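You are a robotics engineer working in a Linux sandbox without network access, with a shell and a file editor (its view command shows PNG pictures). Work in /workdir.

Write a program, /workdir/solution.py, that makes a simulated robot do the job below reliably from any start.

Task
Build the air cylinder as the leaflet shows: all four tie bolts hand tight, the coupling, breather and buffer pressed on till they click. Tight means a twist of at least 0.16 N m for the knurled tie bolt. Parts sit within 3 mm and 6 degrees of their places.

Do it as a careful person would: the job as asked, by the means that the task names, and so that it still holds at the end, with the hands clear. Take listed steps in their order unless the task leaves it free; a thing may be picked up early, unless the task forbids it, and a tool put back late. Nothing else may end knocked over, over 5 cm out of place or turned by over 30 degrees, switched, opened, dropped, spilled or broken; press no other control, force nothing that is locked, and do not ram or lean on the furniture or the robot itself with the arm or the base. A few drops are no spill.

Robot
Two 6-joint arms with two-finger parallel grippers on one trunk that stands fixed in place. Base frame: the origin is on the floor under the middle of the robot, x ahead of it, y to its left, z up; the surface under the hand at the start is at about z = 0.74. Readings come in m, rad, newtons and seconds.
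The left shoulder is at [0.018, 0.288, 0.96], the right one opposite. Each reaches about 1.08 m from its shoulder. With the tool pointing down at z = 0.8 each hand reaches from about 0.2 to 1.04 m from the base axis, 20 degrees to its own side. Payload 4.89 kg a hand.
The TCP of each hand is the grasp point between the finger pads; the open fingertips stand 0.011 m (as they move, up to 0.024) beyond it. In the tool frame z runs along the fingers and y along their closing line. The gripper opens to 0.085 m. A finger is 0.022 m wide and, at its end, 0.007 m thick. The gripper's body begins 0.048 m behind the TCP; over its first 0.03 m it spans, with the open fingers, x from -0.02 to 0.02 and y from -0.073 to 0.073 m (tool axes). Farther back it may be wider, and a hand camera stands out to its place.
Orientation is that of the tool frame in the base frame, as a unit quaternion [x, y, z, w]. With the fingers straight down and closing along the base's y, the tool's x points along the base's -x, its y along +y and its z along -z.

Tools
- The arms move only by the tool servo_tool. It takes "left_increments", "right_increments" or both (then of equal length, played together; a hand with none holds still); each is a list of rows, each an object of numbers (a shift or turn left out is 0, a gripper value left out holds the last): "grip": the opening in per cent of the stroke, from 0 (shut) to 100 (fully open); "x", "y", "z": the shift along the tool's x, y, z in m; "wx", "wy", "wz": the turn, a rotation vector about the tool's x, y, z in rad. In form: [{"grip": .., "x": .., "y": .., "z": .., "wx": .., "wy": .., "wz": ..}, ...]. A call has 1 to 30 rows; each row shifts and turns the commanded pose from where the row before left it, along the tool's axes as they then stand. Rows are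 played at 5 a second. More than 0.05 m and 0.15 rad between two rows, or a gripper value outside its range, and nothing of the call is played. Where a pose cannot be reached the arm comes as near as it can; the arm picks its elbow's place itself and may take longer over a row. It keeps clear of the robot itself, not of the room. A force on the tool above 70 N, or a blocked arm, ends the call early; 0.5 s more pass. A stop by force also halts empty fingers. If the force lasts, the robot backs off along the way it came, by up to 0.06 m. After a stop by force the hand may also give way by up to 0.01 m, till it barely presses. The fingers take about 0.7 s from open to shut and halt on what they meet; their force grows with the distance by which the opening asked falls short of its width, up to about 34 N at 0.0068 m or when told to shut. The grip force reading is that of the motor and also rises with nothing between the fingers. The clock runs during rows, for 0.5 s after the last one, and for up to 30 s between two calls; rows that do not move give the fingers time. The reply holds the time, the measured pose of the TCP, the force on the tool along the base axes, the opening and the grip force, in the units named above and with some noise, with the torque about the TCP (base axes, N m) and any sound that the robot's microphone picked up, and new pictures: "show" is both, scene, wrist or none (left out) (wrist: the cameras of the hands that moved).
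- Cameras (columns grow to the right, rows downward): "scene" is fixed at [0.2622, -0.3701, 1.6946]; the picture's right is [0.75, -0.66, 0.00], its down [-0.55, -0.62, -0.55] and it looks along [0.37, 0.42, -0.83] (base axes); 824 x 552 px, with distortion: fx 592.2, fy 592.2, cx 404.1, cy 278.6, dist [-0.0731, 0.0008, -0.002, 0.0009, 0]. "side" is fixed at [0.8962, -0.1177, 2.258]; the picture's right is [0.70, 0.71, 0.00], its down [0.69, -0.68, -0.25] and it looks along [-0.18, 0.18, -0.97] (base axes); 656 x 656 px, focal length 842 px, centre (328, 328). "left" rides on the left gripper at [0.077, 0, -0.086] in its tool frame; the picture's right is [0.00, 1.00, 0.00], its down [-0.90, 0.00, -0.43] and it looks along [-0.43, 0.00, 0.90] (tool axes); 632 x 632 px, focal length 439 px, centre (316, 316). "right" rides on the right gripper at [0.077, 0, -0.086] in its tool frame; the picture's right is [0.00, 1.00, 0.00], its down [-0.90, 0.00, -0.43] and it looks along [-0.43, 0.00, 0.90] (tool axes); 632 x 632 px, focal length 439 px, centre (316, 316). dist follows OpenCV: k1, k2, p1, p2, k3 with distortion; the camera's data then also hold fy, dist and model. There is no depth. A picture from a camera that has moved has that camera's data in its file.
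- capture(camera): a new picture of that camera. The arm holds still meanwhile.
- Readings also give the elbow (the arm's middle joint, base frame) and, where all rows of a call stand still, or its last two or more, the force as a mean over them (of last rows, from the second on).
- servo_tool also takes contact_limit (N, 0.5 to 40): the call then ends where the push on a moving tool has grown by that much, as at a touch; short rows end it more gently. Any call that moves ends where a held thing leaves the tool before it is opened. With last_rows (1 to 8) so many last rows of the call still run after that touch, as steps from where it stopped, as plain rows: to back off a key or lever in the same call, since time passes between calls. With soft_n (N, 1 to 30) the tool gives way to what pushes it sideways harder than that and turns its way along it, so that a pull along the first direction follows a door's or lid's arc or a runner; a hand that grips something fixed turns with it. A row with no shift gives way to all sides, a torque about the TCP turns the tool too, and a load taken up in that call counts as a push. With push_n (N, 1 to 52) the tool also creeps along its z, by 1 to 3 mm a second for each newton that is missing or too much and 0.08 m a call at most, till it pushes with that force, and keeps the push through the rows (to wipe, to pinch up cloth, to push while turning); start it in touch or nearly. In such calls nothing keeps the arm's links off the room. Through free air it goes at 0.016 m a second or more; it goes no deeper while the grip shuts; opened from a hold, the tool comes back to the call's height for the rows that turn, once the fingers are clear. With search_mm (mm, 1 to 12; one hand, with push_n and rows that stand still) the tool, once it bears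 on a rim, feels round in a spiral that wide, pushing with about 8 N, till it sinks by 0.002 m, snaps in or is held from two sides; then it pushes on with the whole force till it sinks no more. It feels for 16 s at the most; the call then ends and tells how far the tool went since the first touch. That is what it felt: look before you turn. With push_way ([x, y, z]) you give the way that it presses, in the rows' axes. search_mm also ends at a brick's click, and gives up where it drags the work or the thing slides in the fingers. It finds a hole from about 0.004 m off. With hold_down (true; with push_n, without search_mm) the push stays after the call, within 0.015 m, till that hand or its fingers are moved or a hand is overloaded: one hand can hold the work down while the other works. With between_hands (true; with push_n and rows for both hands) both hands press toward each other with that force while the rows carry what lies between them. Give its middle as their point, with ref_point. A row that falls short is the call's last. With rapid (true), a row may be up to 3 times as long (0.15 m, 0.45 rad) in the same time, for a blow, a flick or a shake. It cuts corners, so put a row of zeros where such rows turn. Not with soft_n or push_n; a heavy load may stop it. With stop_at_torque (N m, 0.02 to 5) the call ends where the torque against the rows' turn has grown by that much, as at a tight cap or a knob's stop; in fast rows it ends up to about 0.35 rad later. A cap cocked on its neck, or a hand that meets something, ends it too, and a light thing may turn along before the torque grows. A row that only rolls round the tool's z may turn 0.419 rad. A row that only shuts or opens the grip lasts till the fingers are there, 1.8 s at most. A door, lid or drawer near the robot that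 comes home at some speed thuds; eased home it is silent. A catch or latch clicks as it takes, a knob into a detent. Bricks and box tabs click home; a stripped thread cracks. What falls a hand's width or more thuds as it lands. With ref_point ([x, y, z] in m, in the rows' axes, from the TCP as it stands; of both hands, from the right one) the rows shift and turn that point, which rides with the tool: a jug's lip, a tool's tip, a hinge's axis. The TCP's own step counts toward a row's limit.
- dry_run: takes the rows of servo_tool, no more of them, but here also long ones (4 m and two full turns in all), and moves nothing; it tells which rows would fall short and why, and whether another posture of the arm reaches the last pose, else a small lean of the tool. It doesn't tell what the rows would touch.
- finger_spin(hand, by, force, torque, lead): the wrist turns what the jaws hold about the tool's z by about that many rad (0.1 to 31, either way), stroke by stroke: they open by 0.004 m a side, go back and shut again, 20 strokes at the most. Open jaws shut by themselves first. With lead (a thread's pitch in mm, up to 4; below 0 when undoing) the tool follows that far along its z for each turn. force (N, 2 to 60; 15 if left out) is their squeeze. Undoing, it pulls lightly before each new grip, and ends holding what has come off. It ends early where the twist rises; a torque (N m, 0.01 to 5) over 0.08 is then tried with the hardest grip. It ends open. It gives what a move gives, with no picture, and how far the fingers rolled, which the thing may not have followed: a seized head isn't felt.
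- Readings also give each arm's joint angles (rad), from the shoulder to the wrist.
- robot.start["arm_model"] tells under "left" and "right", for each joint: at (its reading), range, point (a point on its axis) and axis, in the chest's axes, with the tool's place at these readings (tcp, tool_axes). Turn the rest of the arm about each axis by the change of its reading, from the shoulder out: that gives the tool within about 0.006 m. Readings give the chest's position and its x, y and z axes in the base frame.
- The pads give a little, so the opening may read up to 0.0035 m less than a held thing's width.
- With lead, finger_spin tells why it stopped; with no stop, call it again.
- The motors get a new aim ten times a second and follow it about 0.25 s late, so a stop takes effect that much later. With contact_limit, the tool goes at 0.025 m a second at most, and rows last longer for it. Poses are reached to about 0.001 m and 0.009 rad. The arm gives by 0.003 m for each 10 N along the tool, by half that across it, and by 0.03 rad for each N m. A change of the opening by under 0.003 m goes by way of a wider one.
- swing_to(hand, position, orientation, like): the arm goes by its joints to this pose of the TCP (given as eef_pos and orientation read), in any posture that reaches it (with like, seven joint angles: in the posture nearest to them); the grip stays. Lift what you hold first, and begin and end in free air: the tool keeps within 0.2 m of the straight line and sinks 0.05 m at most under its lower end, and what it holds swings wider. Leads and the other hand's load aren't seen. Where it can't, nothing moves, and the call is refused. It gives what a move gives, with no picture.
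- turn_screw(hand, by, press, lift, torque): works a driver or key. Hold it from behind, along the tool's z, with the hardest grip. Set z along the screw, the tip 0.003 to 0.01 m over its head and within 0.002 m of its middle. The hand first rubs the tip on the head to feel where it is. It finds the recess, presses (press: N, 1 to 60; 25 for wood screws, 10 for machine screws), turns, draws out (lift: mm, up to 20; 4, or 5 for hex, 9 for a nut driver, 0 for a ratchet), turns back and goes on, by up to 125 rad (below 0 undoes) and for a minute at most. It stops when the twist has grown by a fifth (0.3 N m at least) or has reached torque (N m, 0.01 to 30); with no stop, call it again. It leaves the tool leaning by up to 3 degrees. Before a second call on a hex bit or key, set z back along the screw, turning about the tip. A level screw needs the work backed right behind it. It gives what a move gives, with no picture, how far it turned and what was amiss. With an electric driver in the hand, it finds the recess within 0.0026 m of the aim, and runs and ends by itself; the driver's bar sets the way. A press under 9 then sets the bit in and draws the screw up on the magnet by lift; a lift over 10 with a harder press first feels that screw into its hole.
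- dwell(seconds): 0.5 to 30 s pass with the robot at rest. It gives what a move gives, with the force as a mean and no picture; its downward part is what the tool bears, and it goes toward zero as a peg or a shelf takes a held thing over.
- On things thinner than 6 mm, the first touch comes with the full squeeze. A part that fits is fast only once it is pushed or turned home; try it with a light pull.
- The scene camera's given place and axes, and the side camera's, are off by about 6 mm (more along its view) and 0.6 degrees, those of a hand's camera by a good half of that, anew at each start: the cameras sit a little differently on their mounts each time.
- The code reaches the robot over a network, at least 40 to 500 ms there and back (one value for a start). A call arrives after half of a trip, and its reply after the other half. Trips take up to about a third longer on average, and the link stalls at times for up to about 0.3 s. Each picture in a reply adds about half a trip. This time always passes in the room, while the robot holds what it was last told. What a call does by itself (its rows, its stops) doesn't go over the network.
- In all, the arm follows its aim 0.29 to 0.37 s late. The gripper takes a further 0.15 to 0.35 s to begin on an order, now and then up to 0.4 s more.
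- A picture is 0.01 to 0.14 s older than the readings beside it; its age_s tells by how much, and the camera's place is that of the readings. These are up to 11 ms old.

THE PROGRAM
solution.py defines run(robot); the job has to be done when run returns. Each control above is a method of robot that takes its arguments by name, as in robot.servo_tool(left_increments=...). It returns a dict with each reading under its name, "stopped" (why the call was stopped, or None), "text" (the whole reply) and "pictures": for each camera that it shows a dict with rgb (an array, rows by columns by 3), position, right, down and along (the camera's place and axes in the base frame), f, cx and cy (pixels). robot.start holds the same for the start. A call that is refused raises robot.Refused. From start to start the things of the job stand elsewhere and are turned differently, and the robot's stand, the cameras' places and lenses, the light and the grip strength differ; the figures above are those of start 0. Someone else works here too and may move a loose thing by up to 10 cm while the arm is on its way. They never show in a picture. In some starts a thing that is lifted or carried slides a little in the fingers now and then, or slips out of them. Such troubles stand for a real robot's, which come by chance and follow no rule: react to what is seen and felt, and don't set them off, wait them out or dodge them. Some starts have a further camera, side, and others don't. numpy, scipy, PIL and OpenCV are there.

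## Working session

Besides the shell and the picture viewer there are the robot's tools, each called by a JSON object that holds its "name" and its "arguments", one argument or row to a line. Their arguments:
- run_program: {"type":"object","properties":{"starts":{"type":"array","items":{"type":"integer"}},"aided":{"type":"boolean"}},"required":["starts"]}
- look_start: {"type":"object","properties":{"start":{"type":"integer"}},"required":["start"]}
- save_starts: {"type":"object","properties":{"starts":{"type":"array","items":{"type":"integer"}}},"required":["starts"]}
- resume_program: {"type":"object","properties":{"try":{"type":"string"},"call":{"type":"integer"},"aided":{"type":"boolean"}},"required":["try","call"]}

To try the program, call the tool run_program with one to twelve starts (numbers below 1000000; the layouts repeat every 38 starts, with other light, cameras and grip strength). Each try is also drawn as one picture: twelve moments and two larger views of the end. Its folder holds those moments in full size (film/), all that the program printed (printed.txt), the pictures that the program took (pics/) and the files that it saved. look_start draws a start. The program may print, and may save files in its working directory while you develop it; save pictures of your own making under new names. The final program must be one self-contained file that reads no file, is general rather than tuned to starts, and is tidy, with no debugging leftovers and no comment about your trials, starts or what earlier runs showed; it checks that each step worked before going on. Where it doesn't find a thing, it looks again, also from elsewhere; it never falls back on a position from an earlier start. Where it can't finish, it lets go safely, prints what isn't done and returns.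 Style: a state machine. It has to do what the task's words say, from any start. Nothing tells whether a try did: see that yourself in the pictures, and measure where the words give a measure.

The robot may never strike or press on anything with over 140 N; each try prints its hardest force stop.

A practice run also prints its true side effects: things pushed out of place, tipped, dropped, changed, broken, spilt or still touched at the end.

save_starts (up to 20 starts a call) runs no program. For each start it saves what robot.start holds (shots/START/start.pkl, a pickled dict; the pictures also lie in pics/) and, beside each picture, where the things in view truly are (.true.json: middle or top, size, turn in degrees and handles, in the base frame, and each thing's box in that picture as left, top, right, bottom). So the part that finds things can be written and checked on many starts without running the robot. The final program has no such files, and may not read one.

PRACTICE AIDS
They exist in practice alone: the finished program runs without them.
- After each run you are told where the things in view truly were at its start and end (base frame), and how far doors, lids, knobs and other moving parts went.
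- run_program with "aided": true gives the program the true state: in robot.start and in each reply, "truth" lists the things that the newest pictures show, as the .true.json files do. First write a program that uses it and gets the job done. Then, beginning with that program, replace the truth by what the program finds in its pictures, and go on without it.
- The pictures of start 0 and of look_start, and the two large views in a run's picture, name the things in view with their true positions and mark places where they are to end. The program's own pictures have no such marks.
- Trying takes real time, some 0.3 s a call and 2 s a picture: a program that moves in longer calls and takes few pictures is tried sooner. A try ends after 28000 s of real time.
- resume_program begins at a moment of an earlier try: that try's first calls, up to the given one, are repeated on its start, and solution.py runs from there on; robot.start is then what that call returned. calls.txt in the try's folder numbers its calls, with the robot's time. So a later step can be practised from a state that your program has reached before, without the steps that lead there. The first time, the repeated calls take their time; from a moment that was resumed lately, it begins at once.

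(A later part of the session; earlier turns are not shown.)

{"name": "run_program", "arguments": {
  "starts": [0,1,2,3,7,9,10,13,16,19,24,27],
  "aided": true
}}

```text
start 0: the program ran to its end; ended at 1863 s after 737 calls; force stops 0; side effects: none; picture: runs/023_start0/film.png
truly, at the start (base frame, m): cushion ring middle [0.692, -0.249, 0.766], turned -84.0 degrees; cylinder barrel middle [0.652, 0.037, 0.782], turned -165.0 degrees; piston middle [0.641, 0.288, 0.798], turned -4.0 degrees; stop tube middle [0.671, 0.462, 0.751], turned 80.0 degrees; return spring middle [0.675, 0.383, 0.767], turned 155.0 degrees; cylinder head middle [0.817, 0.457, 0.755], turned -24.0 degrees; rod bush middle [0.894, -0.043, 0.748], turned 3.0 degrees; knurled tie bolt middle [0.816, -0.161, 0.81], turned -96.0 degrees; knurled tie bolt middle [0.813, -0.211, 0.81], turned -96.0 degrees; knurled tie bolt middle [0.807, -0.263, 0.81], turned -96.0 degrees; knurled tie bolt middle [0.802, -0.311, 0.81], turned -96.0 degrees; inlet coupling middle [0.671, -0.051, 0.758], turned 125.0 degrees; breather middle [0.65, -0.378, 0.755], turned 5.0 degrees; rod buffer middle [0.766, -0.088, 0.748], turned -147.0 degrees; fittings board middle [0.689, -0.224, 0.754], turned -84.0 degrees; bolt stand middle [0.809, -0.237, 0.765], turned -96.0 degrees
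truly, at the end (base frame, m): cushion ring middle [0.805, 0.049, 0.774], turned -83.0 degrees; cylinder barrel middle [0.805, 0.049, 0.808], turned -155.0 degrees; piston middle [0.806, 0.049, 0.835], turned -13.0 degrees; stop tube middle [0.806, 0.049, 0.802], turned 29.0 degrees; return spring middle [0.805, 0.049, 0.818], turned 138.0 degrees; cylinder head middle [0.805, 0.05, 0.86], turned -90.0 degrees; rod bush middle [0.806, 0.05, 0.871], turned 21.0 degrees; knurled tie bolt middle [0.836, 0.08, 0.829], turned -16.0 degrees; knurled tie bolt middle [0.775, 0.02, 0.829], turned -110.0 degrees; knurled tie bolt middle [0.835, 0.02, 0.829], turned -145.0 degrees; knurled tie bolt middle [0.776, 0.08, 0.829], turned 157.0 degrees; inlet coupling middle [0.751, 0.05, 0.773], turned 146.0 degrees; breather middle [0.774, 0.05, 0.868], turned 89.0 degrees; rod buffer middle [0.806, 0.049, 0.892], turned -98.0 degrees
Setback: the bolt slipped out of the fingers
Setback: the bolt slipped out of the fingers
Setback: the bolt slipped out of the fingers
The air cylinder is built.

start 1: the program ran to its end; ended at 1984 s after 684 calls; force stops 0; side effects: none; picture: runs/023_start1/film.png
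truly, at the start (base frame, m): cushion ring middle [0.769, -0.275, 0.766], turned -93.0 degrees; cylinder barrel middle [0.703, 0.402, 0.782], turned -153.0 degrees; piston middle [0.788, 0.334, 0.798], turned 154.0 degrees; stop tube middle [0.768, 0.16, 0.751], turned -148.0 degrees; return spring middle [0.713, 0.176, 0.767], turned 149.0 degrees; cylinder head middle [0.932, 0.155, 0.755], turned -175.0 degrees; rod bush middle [0.98, -0.252, 0.748], turned 82.0 degrees; knurled tie bolt middle [0.863, -0.171, 0.81], turned -87.0 degrees; knurled tie bolt middle [0.867, -0.221, 0.81], turned -87.0 degrees; knurled tie bolt middle [0.869, -0.273, 0.81], turned -87.0 degrees; knurled tie bolt middle [0.871, -0.321, 0.81], turned -87.0 degrees; inlet coupling middle [0.707, -0.016, 0.758], turned 60.0 degrees; breather middle [0.682, -0.392, 0.755], turned -68.0 degrees; rod buffer middle [0.83, 0.178, 0.748], turned -174.0 degrees; cylinder base middle [0.85, 0.0, 0.758], turned -90.0 degrees; fittings board middle [0.77, -0.25, 0.754], turned -93.0 degrees
truly, at the end (base frame, m): cushion ring middle [0.855, 0.0, 0.774], turned -82.0 degrees; cylinder barrel middle [0.854, 0.0, 0.808], turned -173.0 degrees; piston middle [0.854, 0.0, 0.835], turned 148.0 degrees; stop tube middle [0.854, 0.0, 0.802], turned -129.0 degrees; return spring middle [0.854, 0.0, 0.818], turned 143.0 degrees; cylinder head middle [0.855, 0.0, 0.86], turned -90.0 degrees; rod bush middle [0.87, -0.134, 0.748], turned -10.0 degrees; knurled tie bolt middle [0.864, -0.172, 0.81], turned -87.0 degrees; knurled tie bolt middle [0.866, -0.222, 0.81], turned -87.0 degrees; knurled tie bolt middle [0.869, -0.273, 0.81], turned -87.0 degrees; knurled tie bolt middle [0.87, -0.322, 0.81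], turned -87.0 degrees; inlet coupling middle [0.801, 0.0, 0.774], turned 50.0 degrees; breather middle [0.682, -0.392, 0.755], turned -68.0 degrees; rod buffer middle [0.83, 0.178, 0.748], turned -174.0 degrees
Setback: the piston slipped out of the fingers
Setback: the bush slipped out of the fingers
Setback: the bush is not in its place
Setback: the bush cannot be gripped where it is
Setback: the bush cannot be gripped where it is
Setback: the bush cannot be gripped where it is
Setback: the bush cannot be gripped where it is
Setback: the bush cannot be gripped where it is
Setback: the bush cannot be gripped where it is
Setback: the bush cannot be gripped where it is
Setback: the bush cannot be gripped where it is
Not done: fitting the bush, fitting the bolt, fitting the bolt, fitting the bolt, fitting the bolt, fitting the breather, fitting the buffer

start 2: the program ran to its end; ended at 2204 s after 867 calls; force stops 0; side effects: none; picture: runs/023_start2/film.png
truly, at the start (base frame, m): cushion ring middle [0.774, -0.442, 0.766], turned -95.0 degrees; cylinder barrel middle [0.715, 0.041, 0.782], turned -111.0 degrees; piston middle [0.726, 0.176, 0.798], turned -11.0 degrees; stop tube middle [0.896, 0.014, 0.751], turned -159.0 degrees; return spring middle [0.805, 0.244, 0.767], turned 158.0 degrees; cylinder head middle [1.025, 0.115, 0.755], turned -93.0 degrees; rod bush middle [0.673, -0.31, 0.748], turned -145.0 degrees; knurled tie bolt middle [0.949, -0.329, 0.81], turned -106.0 degrees; knurled tie bolt middle [0.937, -0.378, 0.81], turned -106.0 degrees; knurled tie bolt middle [0.923, -0.429, 0.81], turned -106.0 degrees; knurled tie bolt middle [0.91, -0.474, 0.81], turned -106.0 degrees; inlet coupling middle [0.956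, -0.205, 0.758], turned 158.0 degrees; breather middle [0.863, -0.574, 0.755], turned -85.0 degrees; rod buffer middle [0.82, 0.019, 0.748], turned 92.0 degrees; fittings board middle [0.776, -0.418, 0.754], turned -95.0 degrees; cylinder base middle [0.85, -0.1, 0.758], turned -90.0 degrees
truly, at the end (base frame, m): cushion ring middle [0.855, -0.1, 0.774], turned -73.0 degrees; cylinder barrel middle [0.855, -0.099, 0.808], turned -130.0 degrees; piston middle [0.855, -0.099, 0.835], turned -31.0 degrees; stop tube middle [0.855, -0.099, 0.802], turned -177.0 degrees; return spring middle [0.855, -0.099, 0.818], turned 142.0 degrees; cylinder head middle [0.855, -0.1, 0.86], turned -89.0 degrees; rod bush middle [0.855, -0.1, 0.871], turned -133.0 degrees; knurled tie bolt middle [0.885, -0.07, 0.829], turned -126.0 degrees; knurled tie bolt middle [0.825, -0.13, 0.829], turned 166.0 degrees; knurled tie bolt middle [0.885, -0.13, 0.829], turned -156.0 degrees; knurled tie bolt middle [0.825, -0.07, 0.829], turned -122.0 degrees; inlet coupling middle [0.801, -0.1, 0.773], turned 168.0 degrees; breather middle [0.824, -0.1, 0.868], turned 10.0 degrees; rod buffer middle [0.855, -0.099, 0.892], turned 92.0 degrees
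Setback: the bolt slipped out of the fingers
Setback: the bolt is not between the fingers
Setback: the bolt is not between the fingers
Setback: the bolt slipped out of the fingers
Setback: the bolt slipped out of the fingers
Setback: the bolt slipped out of the fingers
The air cylinder is built.

start 3: the program ran to its end; ended at 2023 s after 816 calls; force stops 0; side effects: none; picture: runs/023_start3/film.png
truly, at the start (base frame, m): cushion ring middle [0.741, -0.196, 0.766], turned -86.0 degrees; cylinder barrel middle [0.805, 0.41, 0.782], turned -136.0 degrees; piston middle [0.729, 0.245, 0.798], turned 138.0 degrees; stop tube middle [0.958, 0.232, 0.751], turned -96.0 degrees; return spring middle [0.813, 0.565, 0.767], turned 50.0 degrees; cylinder head middle [0.947, 0.454, 0.755], turned -153.0 degrees; rod bush middle [0.908, -0.036, 0.748], turned 45.0 degrees; knurled tie bolt middle [0.894, -0.123, 0.81], turned -101.0 degrees; knurled tie bolt middle [0.886, -0.173, 0.81], turned -101.0 degrees; knurled tie bolt middle [0.875, -0.224, 0.81], turned -101.0 degrees; knurled tie bolt middle [0.866, -0.271, 0.81], turned -101.0 degrees; inlet coupling middle [0.969, -0.218, 0.758], turned 131.0 degrees; breather middle [0.659, -0.167, 0.755], turned -121.0 degrees; rod buffer middle [0.819, 0.226, 0.748], turned -76.0 degrees; fittings board middle [0.739, -0.171, 0.754], turned -86.0 degrees; cylinder base middle [0.85, 0.1, 0.758], turned -90.0 degrees
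truly, at the end (base frame, m): cushion ring middle [0.855, 0.1, 0.774], turned -65.0 degrees; cylinder barrel middle [0.855, 0.1, 0.808], turned -153.0 degrees; piston middle [0.854, 0.1, 0.835], turned 129.0 degrees; stop tube middle [0.854, 0.1, 0.802], turned -107.0 degrees; return spring middle [0.856, 0.099, 0.818], turned 27.0 degrees; cylinder head middle [0.855, 0.1, 0.86], turned -90.0 degrees; rod bush middle [0.855, 0.1, 0.871], turned 57.0 degrees; knurled tie bolt middle [0.885, 0.13, 0.829], turned -173.0 degrees; knurled tie bolt middle [0.825, 0.07, 0.829], turned 119.0 degrees; knurled tie bolt middle [0.885, 0.07, 0.829], turned -167.0 degrees; knurled tie bolt middle [0.825, 0.13, 0.829], turned -101.0 degrees; inlet coupling middle [0.801, 0.099, 0.773], turned 101.0 degrees; breather middle [0.824, 0.1, 0.868], turned -161.0 degrees; rod buffer middle [0.854, 0.1, 0.892], turned -66.0 degrees
Setback: the bolt slipped out of the fingers
Setback: the bolt slipped out of the fingers
Setback: the left arm was stopped on its way
Setback: the left arm was stopped on its way
Setback: the left arm was stopped on its way
Setback: the bolt slipped out of the fingers
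The air cylinder is built.

start 7: the program ran to its end; ended at 2104 s after 824 calls; force stops 0; side effects: none; picture: runs/023_start7/film.png
truly, at the start (base frame, m): cushion ring middle [0.716, -0.356, 0.766], turned -93.0 degrees; cylinder barrel middle [0.95, -0.015, 0.782], turned 14.0 degrees; piston middle [0.634, 0.2, 0.798], turned 150.0 degrees; stop tube middle [0.79, 0.161, 0.751], turned 70.0 degrees; return spring middle [0.785, 0.235, 0.767], turned 94.0 degrees; cylinder head middle [0.769, 0.389, 0.755], turned 22.0 degrees; rod bush middle [0.611, -0.052, 0.748], turned 54.0 degrees; knurled tie bolt middle [0.81, -0.213, 0.81], turned -92.0 degrees; knurled tie bolt middle [0.81, -0.263, 0.81], turned -92.0 degrees; knurled tie bolt middle [0.807, -0.315, 0.81], turned -92.0 degrees; knurled tie bolt middle [0.805, -0.363, 0.81], turned -92.0 degrees; inlet coupling middle [0.692, -0.173, 0.758], turned -84.0 degrees; breather middle [0.97, -0.376, 0.755], turned -112.0 degrees; rod buffer middle [0.959, -0.271, 0.748], turned 74.0 degrees; fittings board middle [0.718, -0.331, 0.754], turned -93.0 degrees; bolt stand middle [0.808, -0.289, 0.765], turned -92.0 degrees
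truly, at the end (base frame, m): cushion ring middle [0.805, 0.0, 0.774], turned -82.0 degrees; cylinder barrel middle [0.805, 0.0, 0.808], turned 13.0 degrees; piston middle [0.805, 0.0, 0.835], turned 150.0 degrees; stop tube middle [0.806, 0.0, 0.802], turned 56.0 degrees; return spring middle [0.805, 0.001, 0.818], turned 85.0 degrees; cylinder head middle [0.805, 0.0, 0.86], turned -90.0 degrees; rod bush middle [0.805, 0.0, 0.871], turned 46.0 degrees; knurled tie bolt middle [0.835, 0.03, 0.829], turned 36.0 degrees; knurled tie bolt middle [0.775, -0.03, 0.829], turned -111.0 degrees; knurled tie bolt middle [0.835, -0.03, 0.829], turned 161.0 degrees; knurled tie bolt middle [0.775, 0.03, 0.829], turned -124.0 degrees; inlet coupling middle [0.751, 0.0, 0.773], turned -84.0 degrees; breather middle [0.774, 0.0, 0.868], turned -37.0 degrees; rod buffer middle [0.805, 0.0, 0.892], turned 77.0 degrees
Setback: the bolt slipped out of the fingers
Setback: the bolt slipped out of the fingers
Setback: the bolt slipped out of the fingers
Setback: the bolt slipped out of the fingers
The air cylinder is built.

start 9: the program ran to its end; ended at 2561 s after 957 calls; force stops 0; side effects: none; picture: runs/023_start9/film.png
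truly, at the start (base frame, m): cushion ring middle [0.822, -0.406, 0.766], turned -94.0 degrees; cylinder barrel middle [0.913, 0.181, 0.782], turned -20.0 degrees; piston middle [0.821, 0.122, 0.798], turned 31.0 degrees; stop tube middle [0.741, 0.327, 0.751], turned -91.0 degrees; return spring middle [0.763, 0.28, 0.767], turned -139.0 degrees; cylinder head middle [1.1, 0.273, 0.755], turned 89.0 degrees; rod bush middle [0.785, -0.147, 0.748], turned 122.0 degrees; knurled tie bolt middle [0.925, -0.304, 0.81], turned -93.0 degrees; knurled tie bolt middle [0.924, -0.354, 0.81], turned -93.0 degrees; knurled tie bolt middle [0.922, -0.406, 0.81], turned -93.0 degrees; knurled tie bolt middle [0.92, -0.454, 0.81], turned -93.0 degrees; inlet coupling middle [0.731, 0.003, 0.758], turned 68.0 degrees; breather middle [0.736, -0.139, 0.755], turned -146.0 degrees; rod buffer middle [0.961, -0.22, 0.748], turned 99.0 degrees; fittings board middle [0.824, -0.381, 0.754], turned -94.0 degrees
truly, at the end (base frame, m): cushion ring middle [0.905, -0.051, 0.774], turned -117.0 degrees; cylinder barrel middle [0.904, -0.051, 0.808], turned -20.0 degrees; piston middle [0.904, -0.05, 0.835], turned 11.0 degrees; stop tube middle [0.904, -0.051, 0.802], turned -67.0 degrees; return spring middle [0.904, -0.051, 0.818], turned -154.0 degrees; cylinder head middle [0.905, -0.051, 0.86], turned -90.0 degrees; rod bush middle [0.904, -0.051, 0.871], turned 122.0 degrees; knurled tie bolt middle [0.935, -0.021, 0.829], turned 109.0 degrees; knurled tie bolt middle [0.875, -0.08, 0.829], turned -113.0 degrees; knurled tie bolt middle [0.935, -0.081, 0.829], turned -153.0 degrees; knurled tie bolt middle [0.875, -0.02, 0.829], turned -142.0 degrees; inlet coupling middle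 [0.851, -0.05, 0.773], turned 58.0 degrees; breather middle [0.874, -0.05, 0.868], turned 171.0 degrees; rod buffer middle [0.904, -0.05, 0.892], turned 78.0 degrees
Setback: the ring slipped out of the fingers
Setback: the bolt slipped out of the fingers
Setback: the bolt slipped out of the fingers
Setback: the breather is not under the hand
Setback: the breather is not between the fingers
Setback: the buffer slipped out of the fingers
The air cylinder is built.

start 10: the program ran to its end; ended at 1814 s after 679 calls; force stops 0; side effects: none; picture: runs/023_start10/film.png
truly, at the start (base frame, m): cushion ring middle [0.741, -0.235, 0.766], turned -87.0 degrees; cylinder barrel middle [0.85, 0.568, 0.782], turned -18.0 degrees; piston middle [0.939, 0.234, 0.798], turned -56.0 degrees; stop tube middle [0.674, 0.226, 0.751], turned -85.0 degrees; return spring middle [0.803, 0.328, 0.767], turned 132.0 degrees; cylinder head middle [0.896, 0.335, 0.755], turned -121.0 degrees; rod bush middle [0.931, -0.056, 0.748], turned 125.0 degrees; knurled tie bolt middle [0.878, -0.157, 0.81], turned -100.0 degrees; knurled tie bolt middle [0.87, -0.207, 0.81], turned -100.0 degrees; knurled tie bolt middle [0.861, -0.258, 0.81], turned -100.0 degrees; knurled tie bolt middle [0.852, -0.305, 0.81], turned -100.0 degrees; inlet coupling middle [0.766, -0.04, 0.758], turned 44.0 degrees; breather middle [1.002, 0.02, 0.755], turned 9.0 degrees; rod buffer middle [0.703, 0.123, 0.748], turned 125.0 degrees; fittings board middle [0.74, -0.21, 0.754], turned -87.0 degrees; cylinder base middle [0.85, 0.1, 0.758], turned -90.0 degrees
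truly, at the end (base frame, m): cushion ring middle [0.855, 0.1, 0.774], turned -88.0 degrees; cylinder barrel middle [0.855, 0.1, 0.808], turned -49.0 degrees; piston middle [0.856, 0.1, 0.835], turned -66.0 degrees; stop tube middle [0.856, 0.1, 0.802], turned -85.0 degrees; return spring middle [0.856, 0.1, 0.818], turned 117.0 degrees; cylinder head middle [0.855, 0.1, 0.86], turned -90.0 degrees; rod bush middle [0.856, 0.1, 0.871], turned 133.0 degrees; knurled tie bolt middle [0.885, 0.13, 0.829], turned -141.0 degrees; knurled tie bolt middle [0.825, 0.07, 0.829], turned 121.0 degrees; knurled tie bolt middle [0.818, 0.255, 0.747], turned 131.0 degrees; knurled tie bolt middle [0.852, -0.305, 0.81], turned -100.0 degrees; inlet coupling middle [0.801, 0.1, 0.773], turned 32.0 degrees; breather middle [1.003, 0.022, 0.755], turned 7.0 degrees; rod buffer middle [0.703, 0.123, 0.748], turned 125.0 degrees
Setback: the spring slipped out of the fingers
Setback: the bolt slipped out of the fingers
Setback: the bolt slipped out of the fingers
Setback: the right arm was stopped on its way
Setback: the right arm was stopped on its way
Setback: the right arm was stopped on its way
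Not done: fitting the bolt, fitting the bolt, fitting the breather, fitting the buffer

start 13: the program ran to its end; ended at 1712 s after 732 calls; force stops 0; side effects: none; picture: runs/023_start13/film.png
truly, at the start (base frame, m): cushion ring middle [0.693, -0.122, 0.766], turned -89.0 degrees; cylinder barrel middle [0.625, 0.377, 0.782], turned 21.0 degrees; piston middle [0.87, 0.383, 0.798], turned -60.0 degrees; stop tube middle [0.652, 0.19, 0.751], turned 65.0 degrees; return spring middle [0.715, 0.504, 0.767], turned -54.0 degrees; cylinder head middle [0.953, 0.493, 0.755], turned -42.0 degrees; rod bush middle [0.825, -0.219, 0.748], turned 177.0 degrees; knurled tie bolt middle [0.826, -0.002, 0.81], turned -92.0 degrees; knurled tie bolt middle [0.826, -0.052, 0.81], turned -92.0 degrees; knurled tie bolt middle [0.823, -0.104, 0.81], turned -92.0 degrees; knurled tie bolt middle [0.822, -0.152, 0.81], turned -92.0 degrees; inlet coupling middle [0.913, 0.174, 0.758], turned -5.0 degrees; breather middle [0.912, 0.031, 0.755], turned 39.0 degrees; rod buffer middle [0.654, 0.265, 0.748], turned 39.0 degrees; fittings board middle [0.693, -0.097, 0.754], turned -89.0 degrees; bolt stand middle [0.824, -0.078, 0.765], turned -92.0 degrees
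truly, at the end (base frame, m): cushion ring middle [0.805, 0.199, 0.774], turned -67.0 degrees; cylinder barrel middle [0.805, 0.199, 0.808], turned 0.0 degrees; piston middle [0.806, 0.2, 0.835], turned -78.0 degrees; stop tube middle [0.805, 0.2, 0.802], turned 89.0 degrees; return spring middle [0.804, 0.2, 0.818], turned -86.0 degrees; cylinder head middle [0.805, 0.2, 0.86], turned -90.0 degrees; rod bush middle [0.805, 0.2, 0.871], turned 123.0 degrees; knurled tie bolt middle [0.835, 0.23, 0.829], turned 104.0 degrees; knurled tie bolt middle [0.775, 0.17, 0.829], turned -22.0 degrees; knurled tie bolt middle [0.835, 0.17, 0.829], turned -86.0 degrees; knurled tie bolt middle [0.775, 0.23, 0.829], turned -83.0 degrees; inlet coupling middle [0.751, 0.2, 0.773], turned -6.0 degrees; breather middle [0.774, 0.2, 0.868], turned -45.0 degrees; rod buffer middle [0.806, 0.2, 0.892], turned 49.0 degrees
Setback: the bolt slipped out of the fingers
Setback: the bolt slipped out of the fingers
Setback: the bolt slipped out of the fingers
The air cylinder is built.

start 16: the program ran to its end; ended at 1197 s after 483 calls; force stops 0; side effects: none; picture: runs/023_start16/film.png
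truly, at the start (base frame, m): cushion ring middle [0.666, -0.272, 0.766], turned -86.0 degrees; cylinder barrel middle [0.691, 0.239, 0.782], turned 137.0 degrees; piston middle [0.826, 0.39, 0.798], turned -134.0 degrees; stop tube middle [0.755, 0.208, 0.751], turned -4.0 degrees; return spring middle [0.627, 0.485, 0.767], turned 143.0 degrees; cylinder head middle [0.664, 0.053, 0.755], turned -26.0 degrees; rod bush middle [0.907, -0.348, 0.748], turned -97.0 degrees; knurled tie bolt middle [0.822, -0.15, 0.81], turned -95.0 degrees; knurled tie bolt middle [0.82, -0.2, 0.81], turned -95.0 degrees; knurled tie bolt middle [0.815, -0.252, 0.81], turned -95.0 degrees; knurled tie bolt middle [0.812, -0.3, 0.81], turned -95.0 degrees; inlet coupling middle [0.952, -0.24, 0.758], turned 92.0 degrees; breather middle [0.689, -0.034, 0.755], turned 19.0 degrees; rod buffer middle [0.786, -0.363, 0.748], turned 98.0 degrees; fittings board middle [0.664, -0.247, 0.754], turned -86.0 degrees; cylinder base middle [0.8, 0.05, 0.758], turned -90.0 degrees
truly, at the end (base frame, m): cushion ring middle [0.805, 0.05, 0.774], turned -77.0 degrees; cylinder barrel middle [0.805, 0.05, 0.808], turned 139.0 degrees; piston middle [0.805, 0.05, 0.835], turned -152.0 degrees; stop tube middle [0.805, 0.05, 0.802], turned -3.0 degrees; return spring middle [0.804, 0.052, 0.818], turned 120.0 degrees; cylinder head middle [0.805, 0.05, 0.86], turned -86.0 degrees; rod bush middle [0.805, 0.05, 0.871], turned -73.0 degrees; knurled tie bolt middle [0.907, 0.19, 0.747], turned 15.0 degrees; knurled tie bolt middle [0.818, -0.212, 0.81], turned -95.0 degrees; knurled tie bolt middle [0.814, -0.262, 0.81], turned -95.0 degrees; knurled tie bolt middle [0.809, -0.311, 0.81],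 turned -95.0 degrees; inlet coupling middle [0.751, 0.05, 0.773], turned 96.0 degrees; breather middle [0.689, -0.034, 0.755], turned 19.0 degrees; rod buffer middle [0.786, -0.363, 0.748], turned 98.0 degrees; fittings board middle [0.664, -0.247, 0.754], turned -86.0 degrees
Setback: the tube is not under the hand
Setback: the bolt slipped out of the fingers
Setback: the left arm was stopped on its way
Setback: the left arm was stopped on its way
Setback: the left arm was stopped on its way
Setback: the left arm was stopped on its way
Setback: the left arm was stopped on its way
Setback: the left arm was stopped on its way
Not done: fitting the bolt, fitting the bolt, fitting the bolt, fitting the bolt, fitting the breather, fitting the buffer

start 19: the program ran to its end; ended at 2358 s after 793 calls; force stops 0; side effects: none; picture: runs/023_start19/film.png
truly, at the start (base frame, m): cushion ring middle [0.781, -0.444, 0.766], turned -94.0 degrees; cylinder barrel middle [0.74, -0.059, 0.782], turned 98.0 degrees; piston middle [0.702, 0.247, 0.798], turned 1.0 degrees; stop tube middle [0.796, 0.027, 0.751], turned 7.0 degrees; return spring middle [0.959, 0.018, 0.767], turned 45.0 degrees; cylinder head middle [0.907, 0.189, 0.755], turned -175.0 degrees; rod bush middle [0.707, -0.512, 0.748], turned 0.0 degrees; knurled tie bolt middle [0.897, -0.337, 0.81], turned -98.0 degrees; knurled tie bolt middle [0.891, -0.387, 0.81], turned -98.0 degrees; knurled tie bolt middle [0.884, -0.438, 0.81], turned -98.0 degrees; knurled tie bolt middle [0.877, -0.486, 0.81], turned -98.0 degrees; inlet coupling middle [0.742, -0.174, 0.758], turned -35.0 degrees; breather middle [0.923, -0.281, 0.755], turned 115.0 degrees; rod buffer middle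 [0.964, -0.096, 0.748], turned -118.0 degrees; fittings board middle [0.782, -0.419, 0.754], turned -94.0 degrees; cylinder base middle [0.85, -0.1, 0.758], turned -90.0 degrees
truly, at the end (base frame, m): cushion ring middle [0.855, -0.101, 0.774], turned -73.0 degrees; cylinder barrel middle [0.855, -0.1, 0.808], turned 89.0 degrees; piston middle [0.855, -0.1, 0.835], turned -28.0 degrees; stop tube middle [0.855, -0.101, 0.802], turned 6.0 degrees; return spring middle [0.855, -0.102, 0.818], turned 48.0 degrees; cylinder head middle [0.854, -0.1, 0.86], turned -90.0 degrees; rod bush middle [0.855, -0.1, 0.871], turned 31.0 degrees; knurled tie bolt middle [0.885, -0.07, 0.829], turned -118.0 degrees; knurled tie bolt middle [0.825, -0.13, 0.829], turned -103.0 degrees; knurled tie bolt middle [0.885, -0.13, 0.829], turned 116.0 degrees; knurled tie bolt middle [0.825, -0.07, 0.829], turned -120.0 degrees; inlet coupling middle [0.801, -0.1, 0.773], turned -58.0 degrees; breather middle [0.823, -0.1, 0.868], turned -44.0 degrees; rod buffer middle [0.855, -0.1, 0.892], turned 173.0 degrees
Setback: the bolt slipped out of the fingers
Setback: the bolt slipped out of the fingers
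Setback: the breather slipped out of the fingers
Setback: the breather slipped out of the fingers
Setback: the breather slipped out of the fingers
The air cylinder is built.

start 24: the program ran to its end; ended at 1716 s after 712 calls; force stops 0; side effects: none; picture: runs/023_start24/film.png
truly, at the start (base frame, m): cushion ring middle [0.738, -0.052, 0.766], turned -103.0 degrees; cylinder barrel middle [0.795, 0.505, 0.782], turned -166.0 degrees; piston middle [0.698, 0.445, 0.798], turned 178.0 degrees; stop tube middle [0.947, 0.214, 0.751], turned -66.0 degrees; return spring middle [0.833, 0.361, 0.767], turned 89.0 degrees; cylinder head middle [0.658, 0.326, 0.755], turned 179.0 degrees; rod bush middle [0.809, -0.223, 0.748], turned -177.0 degrees; knurled tie bolt middle [0.864, 0.013, 0.81], turned -93.0 degrees; knurled tie bolt middle [0.863, -0.037, 0.81], turned -93.0 degrees; knurled tie bolt middle [0.86, -0.089, 0.81], turned -93.0 degrees; knurled tie bolt middle [0.857, -0.137, 0.81], turned -93.0 degrees; inlet coupling middle [0.844, 0.082, 0.758], turned 11.0 degrees; breather middle [0.851, -0.216, 0.755], turned 130.0 degrees; rod buffer middle [0.661, 0.13, 0.748], turned 170.0 degrees; cylinder base middle [0.8, 0.2, 0.758], turned -90.0 degrees; fittings board middle [0.744, -0.028, 0.754], turned -103.0 degrees
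truly, at the end (base frame, m): cushion ring middle [0.805, 0.199, 0.775], turned -92.0 degrees; cylinder barrel middle [0.806, 0.2, 0.808], turned 165.0 degrees; stop tube middle [0.806, 0.201, 0.802], turned -87.0 degrees; return spring middle [0.808, 0.201, 0.818], turned 70.0 degrees; cylinder head middle [0.806, 0.199, 0.86], turned -89.0 degrees; rod bush middle [0.806, 0.2, 0.871], turned -168.0 degrees; knurled tie bolt middle [0.835, 0.23, 0.829], turned 104.0 degrees; knurled tie bolt middle [0.776, 0.169, 0.829], turned -3.0 degrees; knurled tie bolt middle [0.836, 0.17, 0.829], turned -138.0 degrees; knurled tie bolt middle [0.775, 0.229, 0.829], turned -83.0 degrees; inlet coupling middle [0.752, 0.199, 0.773], turned 12.0 degrees; breather middle [0.775, 0.199, 0.868], turned -158.0 degrees; rod buffer middle [0.806, 0.2, 0.892], turned -170.0 degrees
Setback: the head slipped out of the fingers
Setback: the bolt slipped out of the fingers
Setback: the bolt slipped out of the fingers
The air cylinder is built.

start 27: the program ran to its end; ended at 2712 s after 933 calls; force stops 0; side effects: none; picture: runs/023_start27/film.png
truly, at the start (base frame, m): cushion ring middle [0.765, -0.255, 0.766], turned -90.0 degrees; cylinder barrel middle [0.712, 0.452, 0.782], turned -75.0 degrees; piston middle [0.918, 0.2, 0.798], turned 82.0 degrees; stop tube middle [0.783, 0.21, 0.751], turned 172.0 degrees; return spring middle [0.702, 0.221, 0.767], turned -141.0 degrees; cylinder head middle [0.879, 0.361, 0.755], turned 105.0 degrees; rod bush middle [0.672, 0.0, 0.748], turned -148.0 degrees; knurled tie bolt middle [0.862, -0.122, 0.81], turned -85.0 degrees; knurled tie bolt middle [0.868, -0.172, 0.81], turned -85.0 degrees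; knurled tie bolt middle [0.872, -0.224, 0.81], turned -85.0 degrees; knurled tie bolt middle [0.877, -0.271, 0.81], turned -85.0 degrees; inlet coupling middle [0.961, 0.073, 0.758], turned -73.0 degrees; breather middle [0.726, -0.04, 0.755], turned -121.0 degrees; rod buffer middle [0.697, -0.32, 0.748], turned 76.0 degrees; fittings board middle [0.765, -0.23, 0.754], turned -90.0 degrees; bolt stand middle [0.869, -0.198, 0.765], turned -85.0 degrees
truly, at the end (base frame, m): cushion ring middle [0.853, 0.051, 0.774], turned -81.0 degrees; cylinder barrel middle [0.853, 0.051, 0.808], turned -97.0 degrees; piston middle [0.853, 0.05, 0.835], turned 71.0 degrees; stop tube middle [0.853, 0.05, 0.802], turned 169.0 degrees; return spring middle [0.851, 0.051, 0.818], turned -141.0 degrees; cylinder head middle [0.853, 0.051, 0.86], turned -91.0 degrees; rod bush middle [0.853, 0.051, 0.871], turned -143.0 degrees; knurled tie bolt middle [0.884, 0.08, 0.829], turned -168.0 degrees; knurled tie bolt middle [0.822, 0.022, 0.829], turned -126.0 degrees; knurled tie bolt middle [0.882, 0.02, 0.829], turned -117.0 degrees; knurled tie bolt middle [0.824, 0.082, 0.829], turned -125.0 degrees; inlet coupling middle [0.799, 0.052, 0.773], turned -83.0 degrees; breather middle [0.822, 0.052, 0.868], turned -73.0 degrees; rod buffer middle [0.853, 0.05, 0.892], turned 86.0 degrees
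Setback: the coupling slipped out of the fingers
Setback: the spring is no longer where it was
Setback: the spring is no longer where it was
Setback: the spring slipped out of the fingers
Setback: the bolt slipped out of the fingers
Setback: the bolt is no longer where it was
Setback: the bolt slipped out of the fingers
Setback: the bolt slipped out of the fingers
The air cylinder is built.
```

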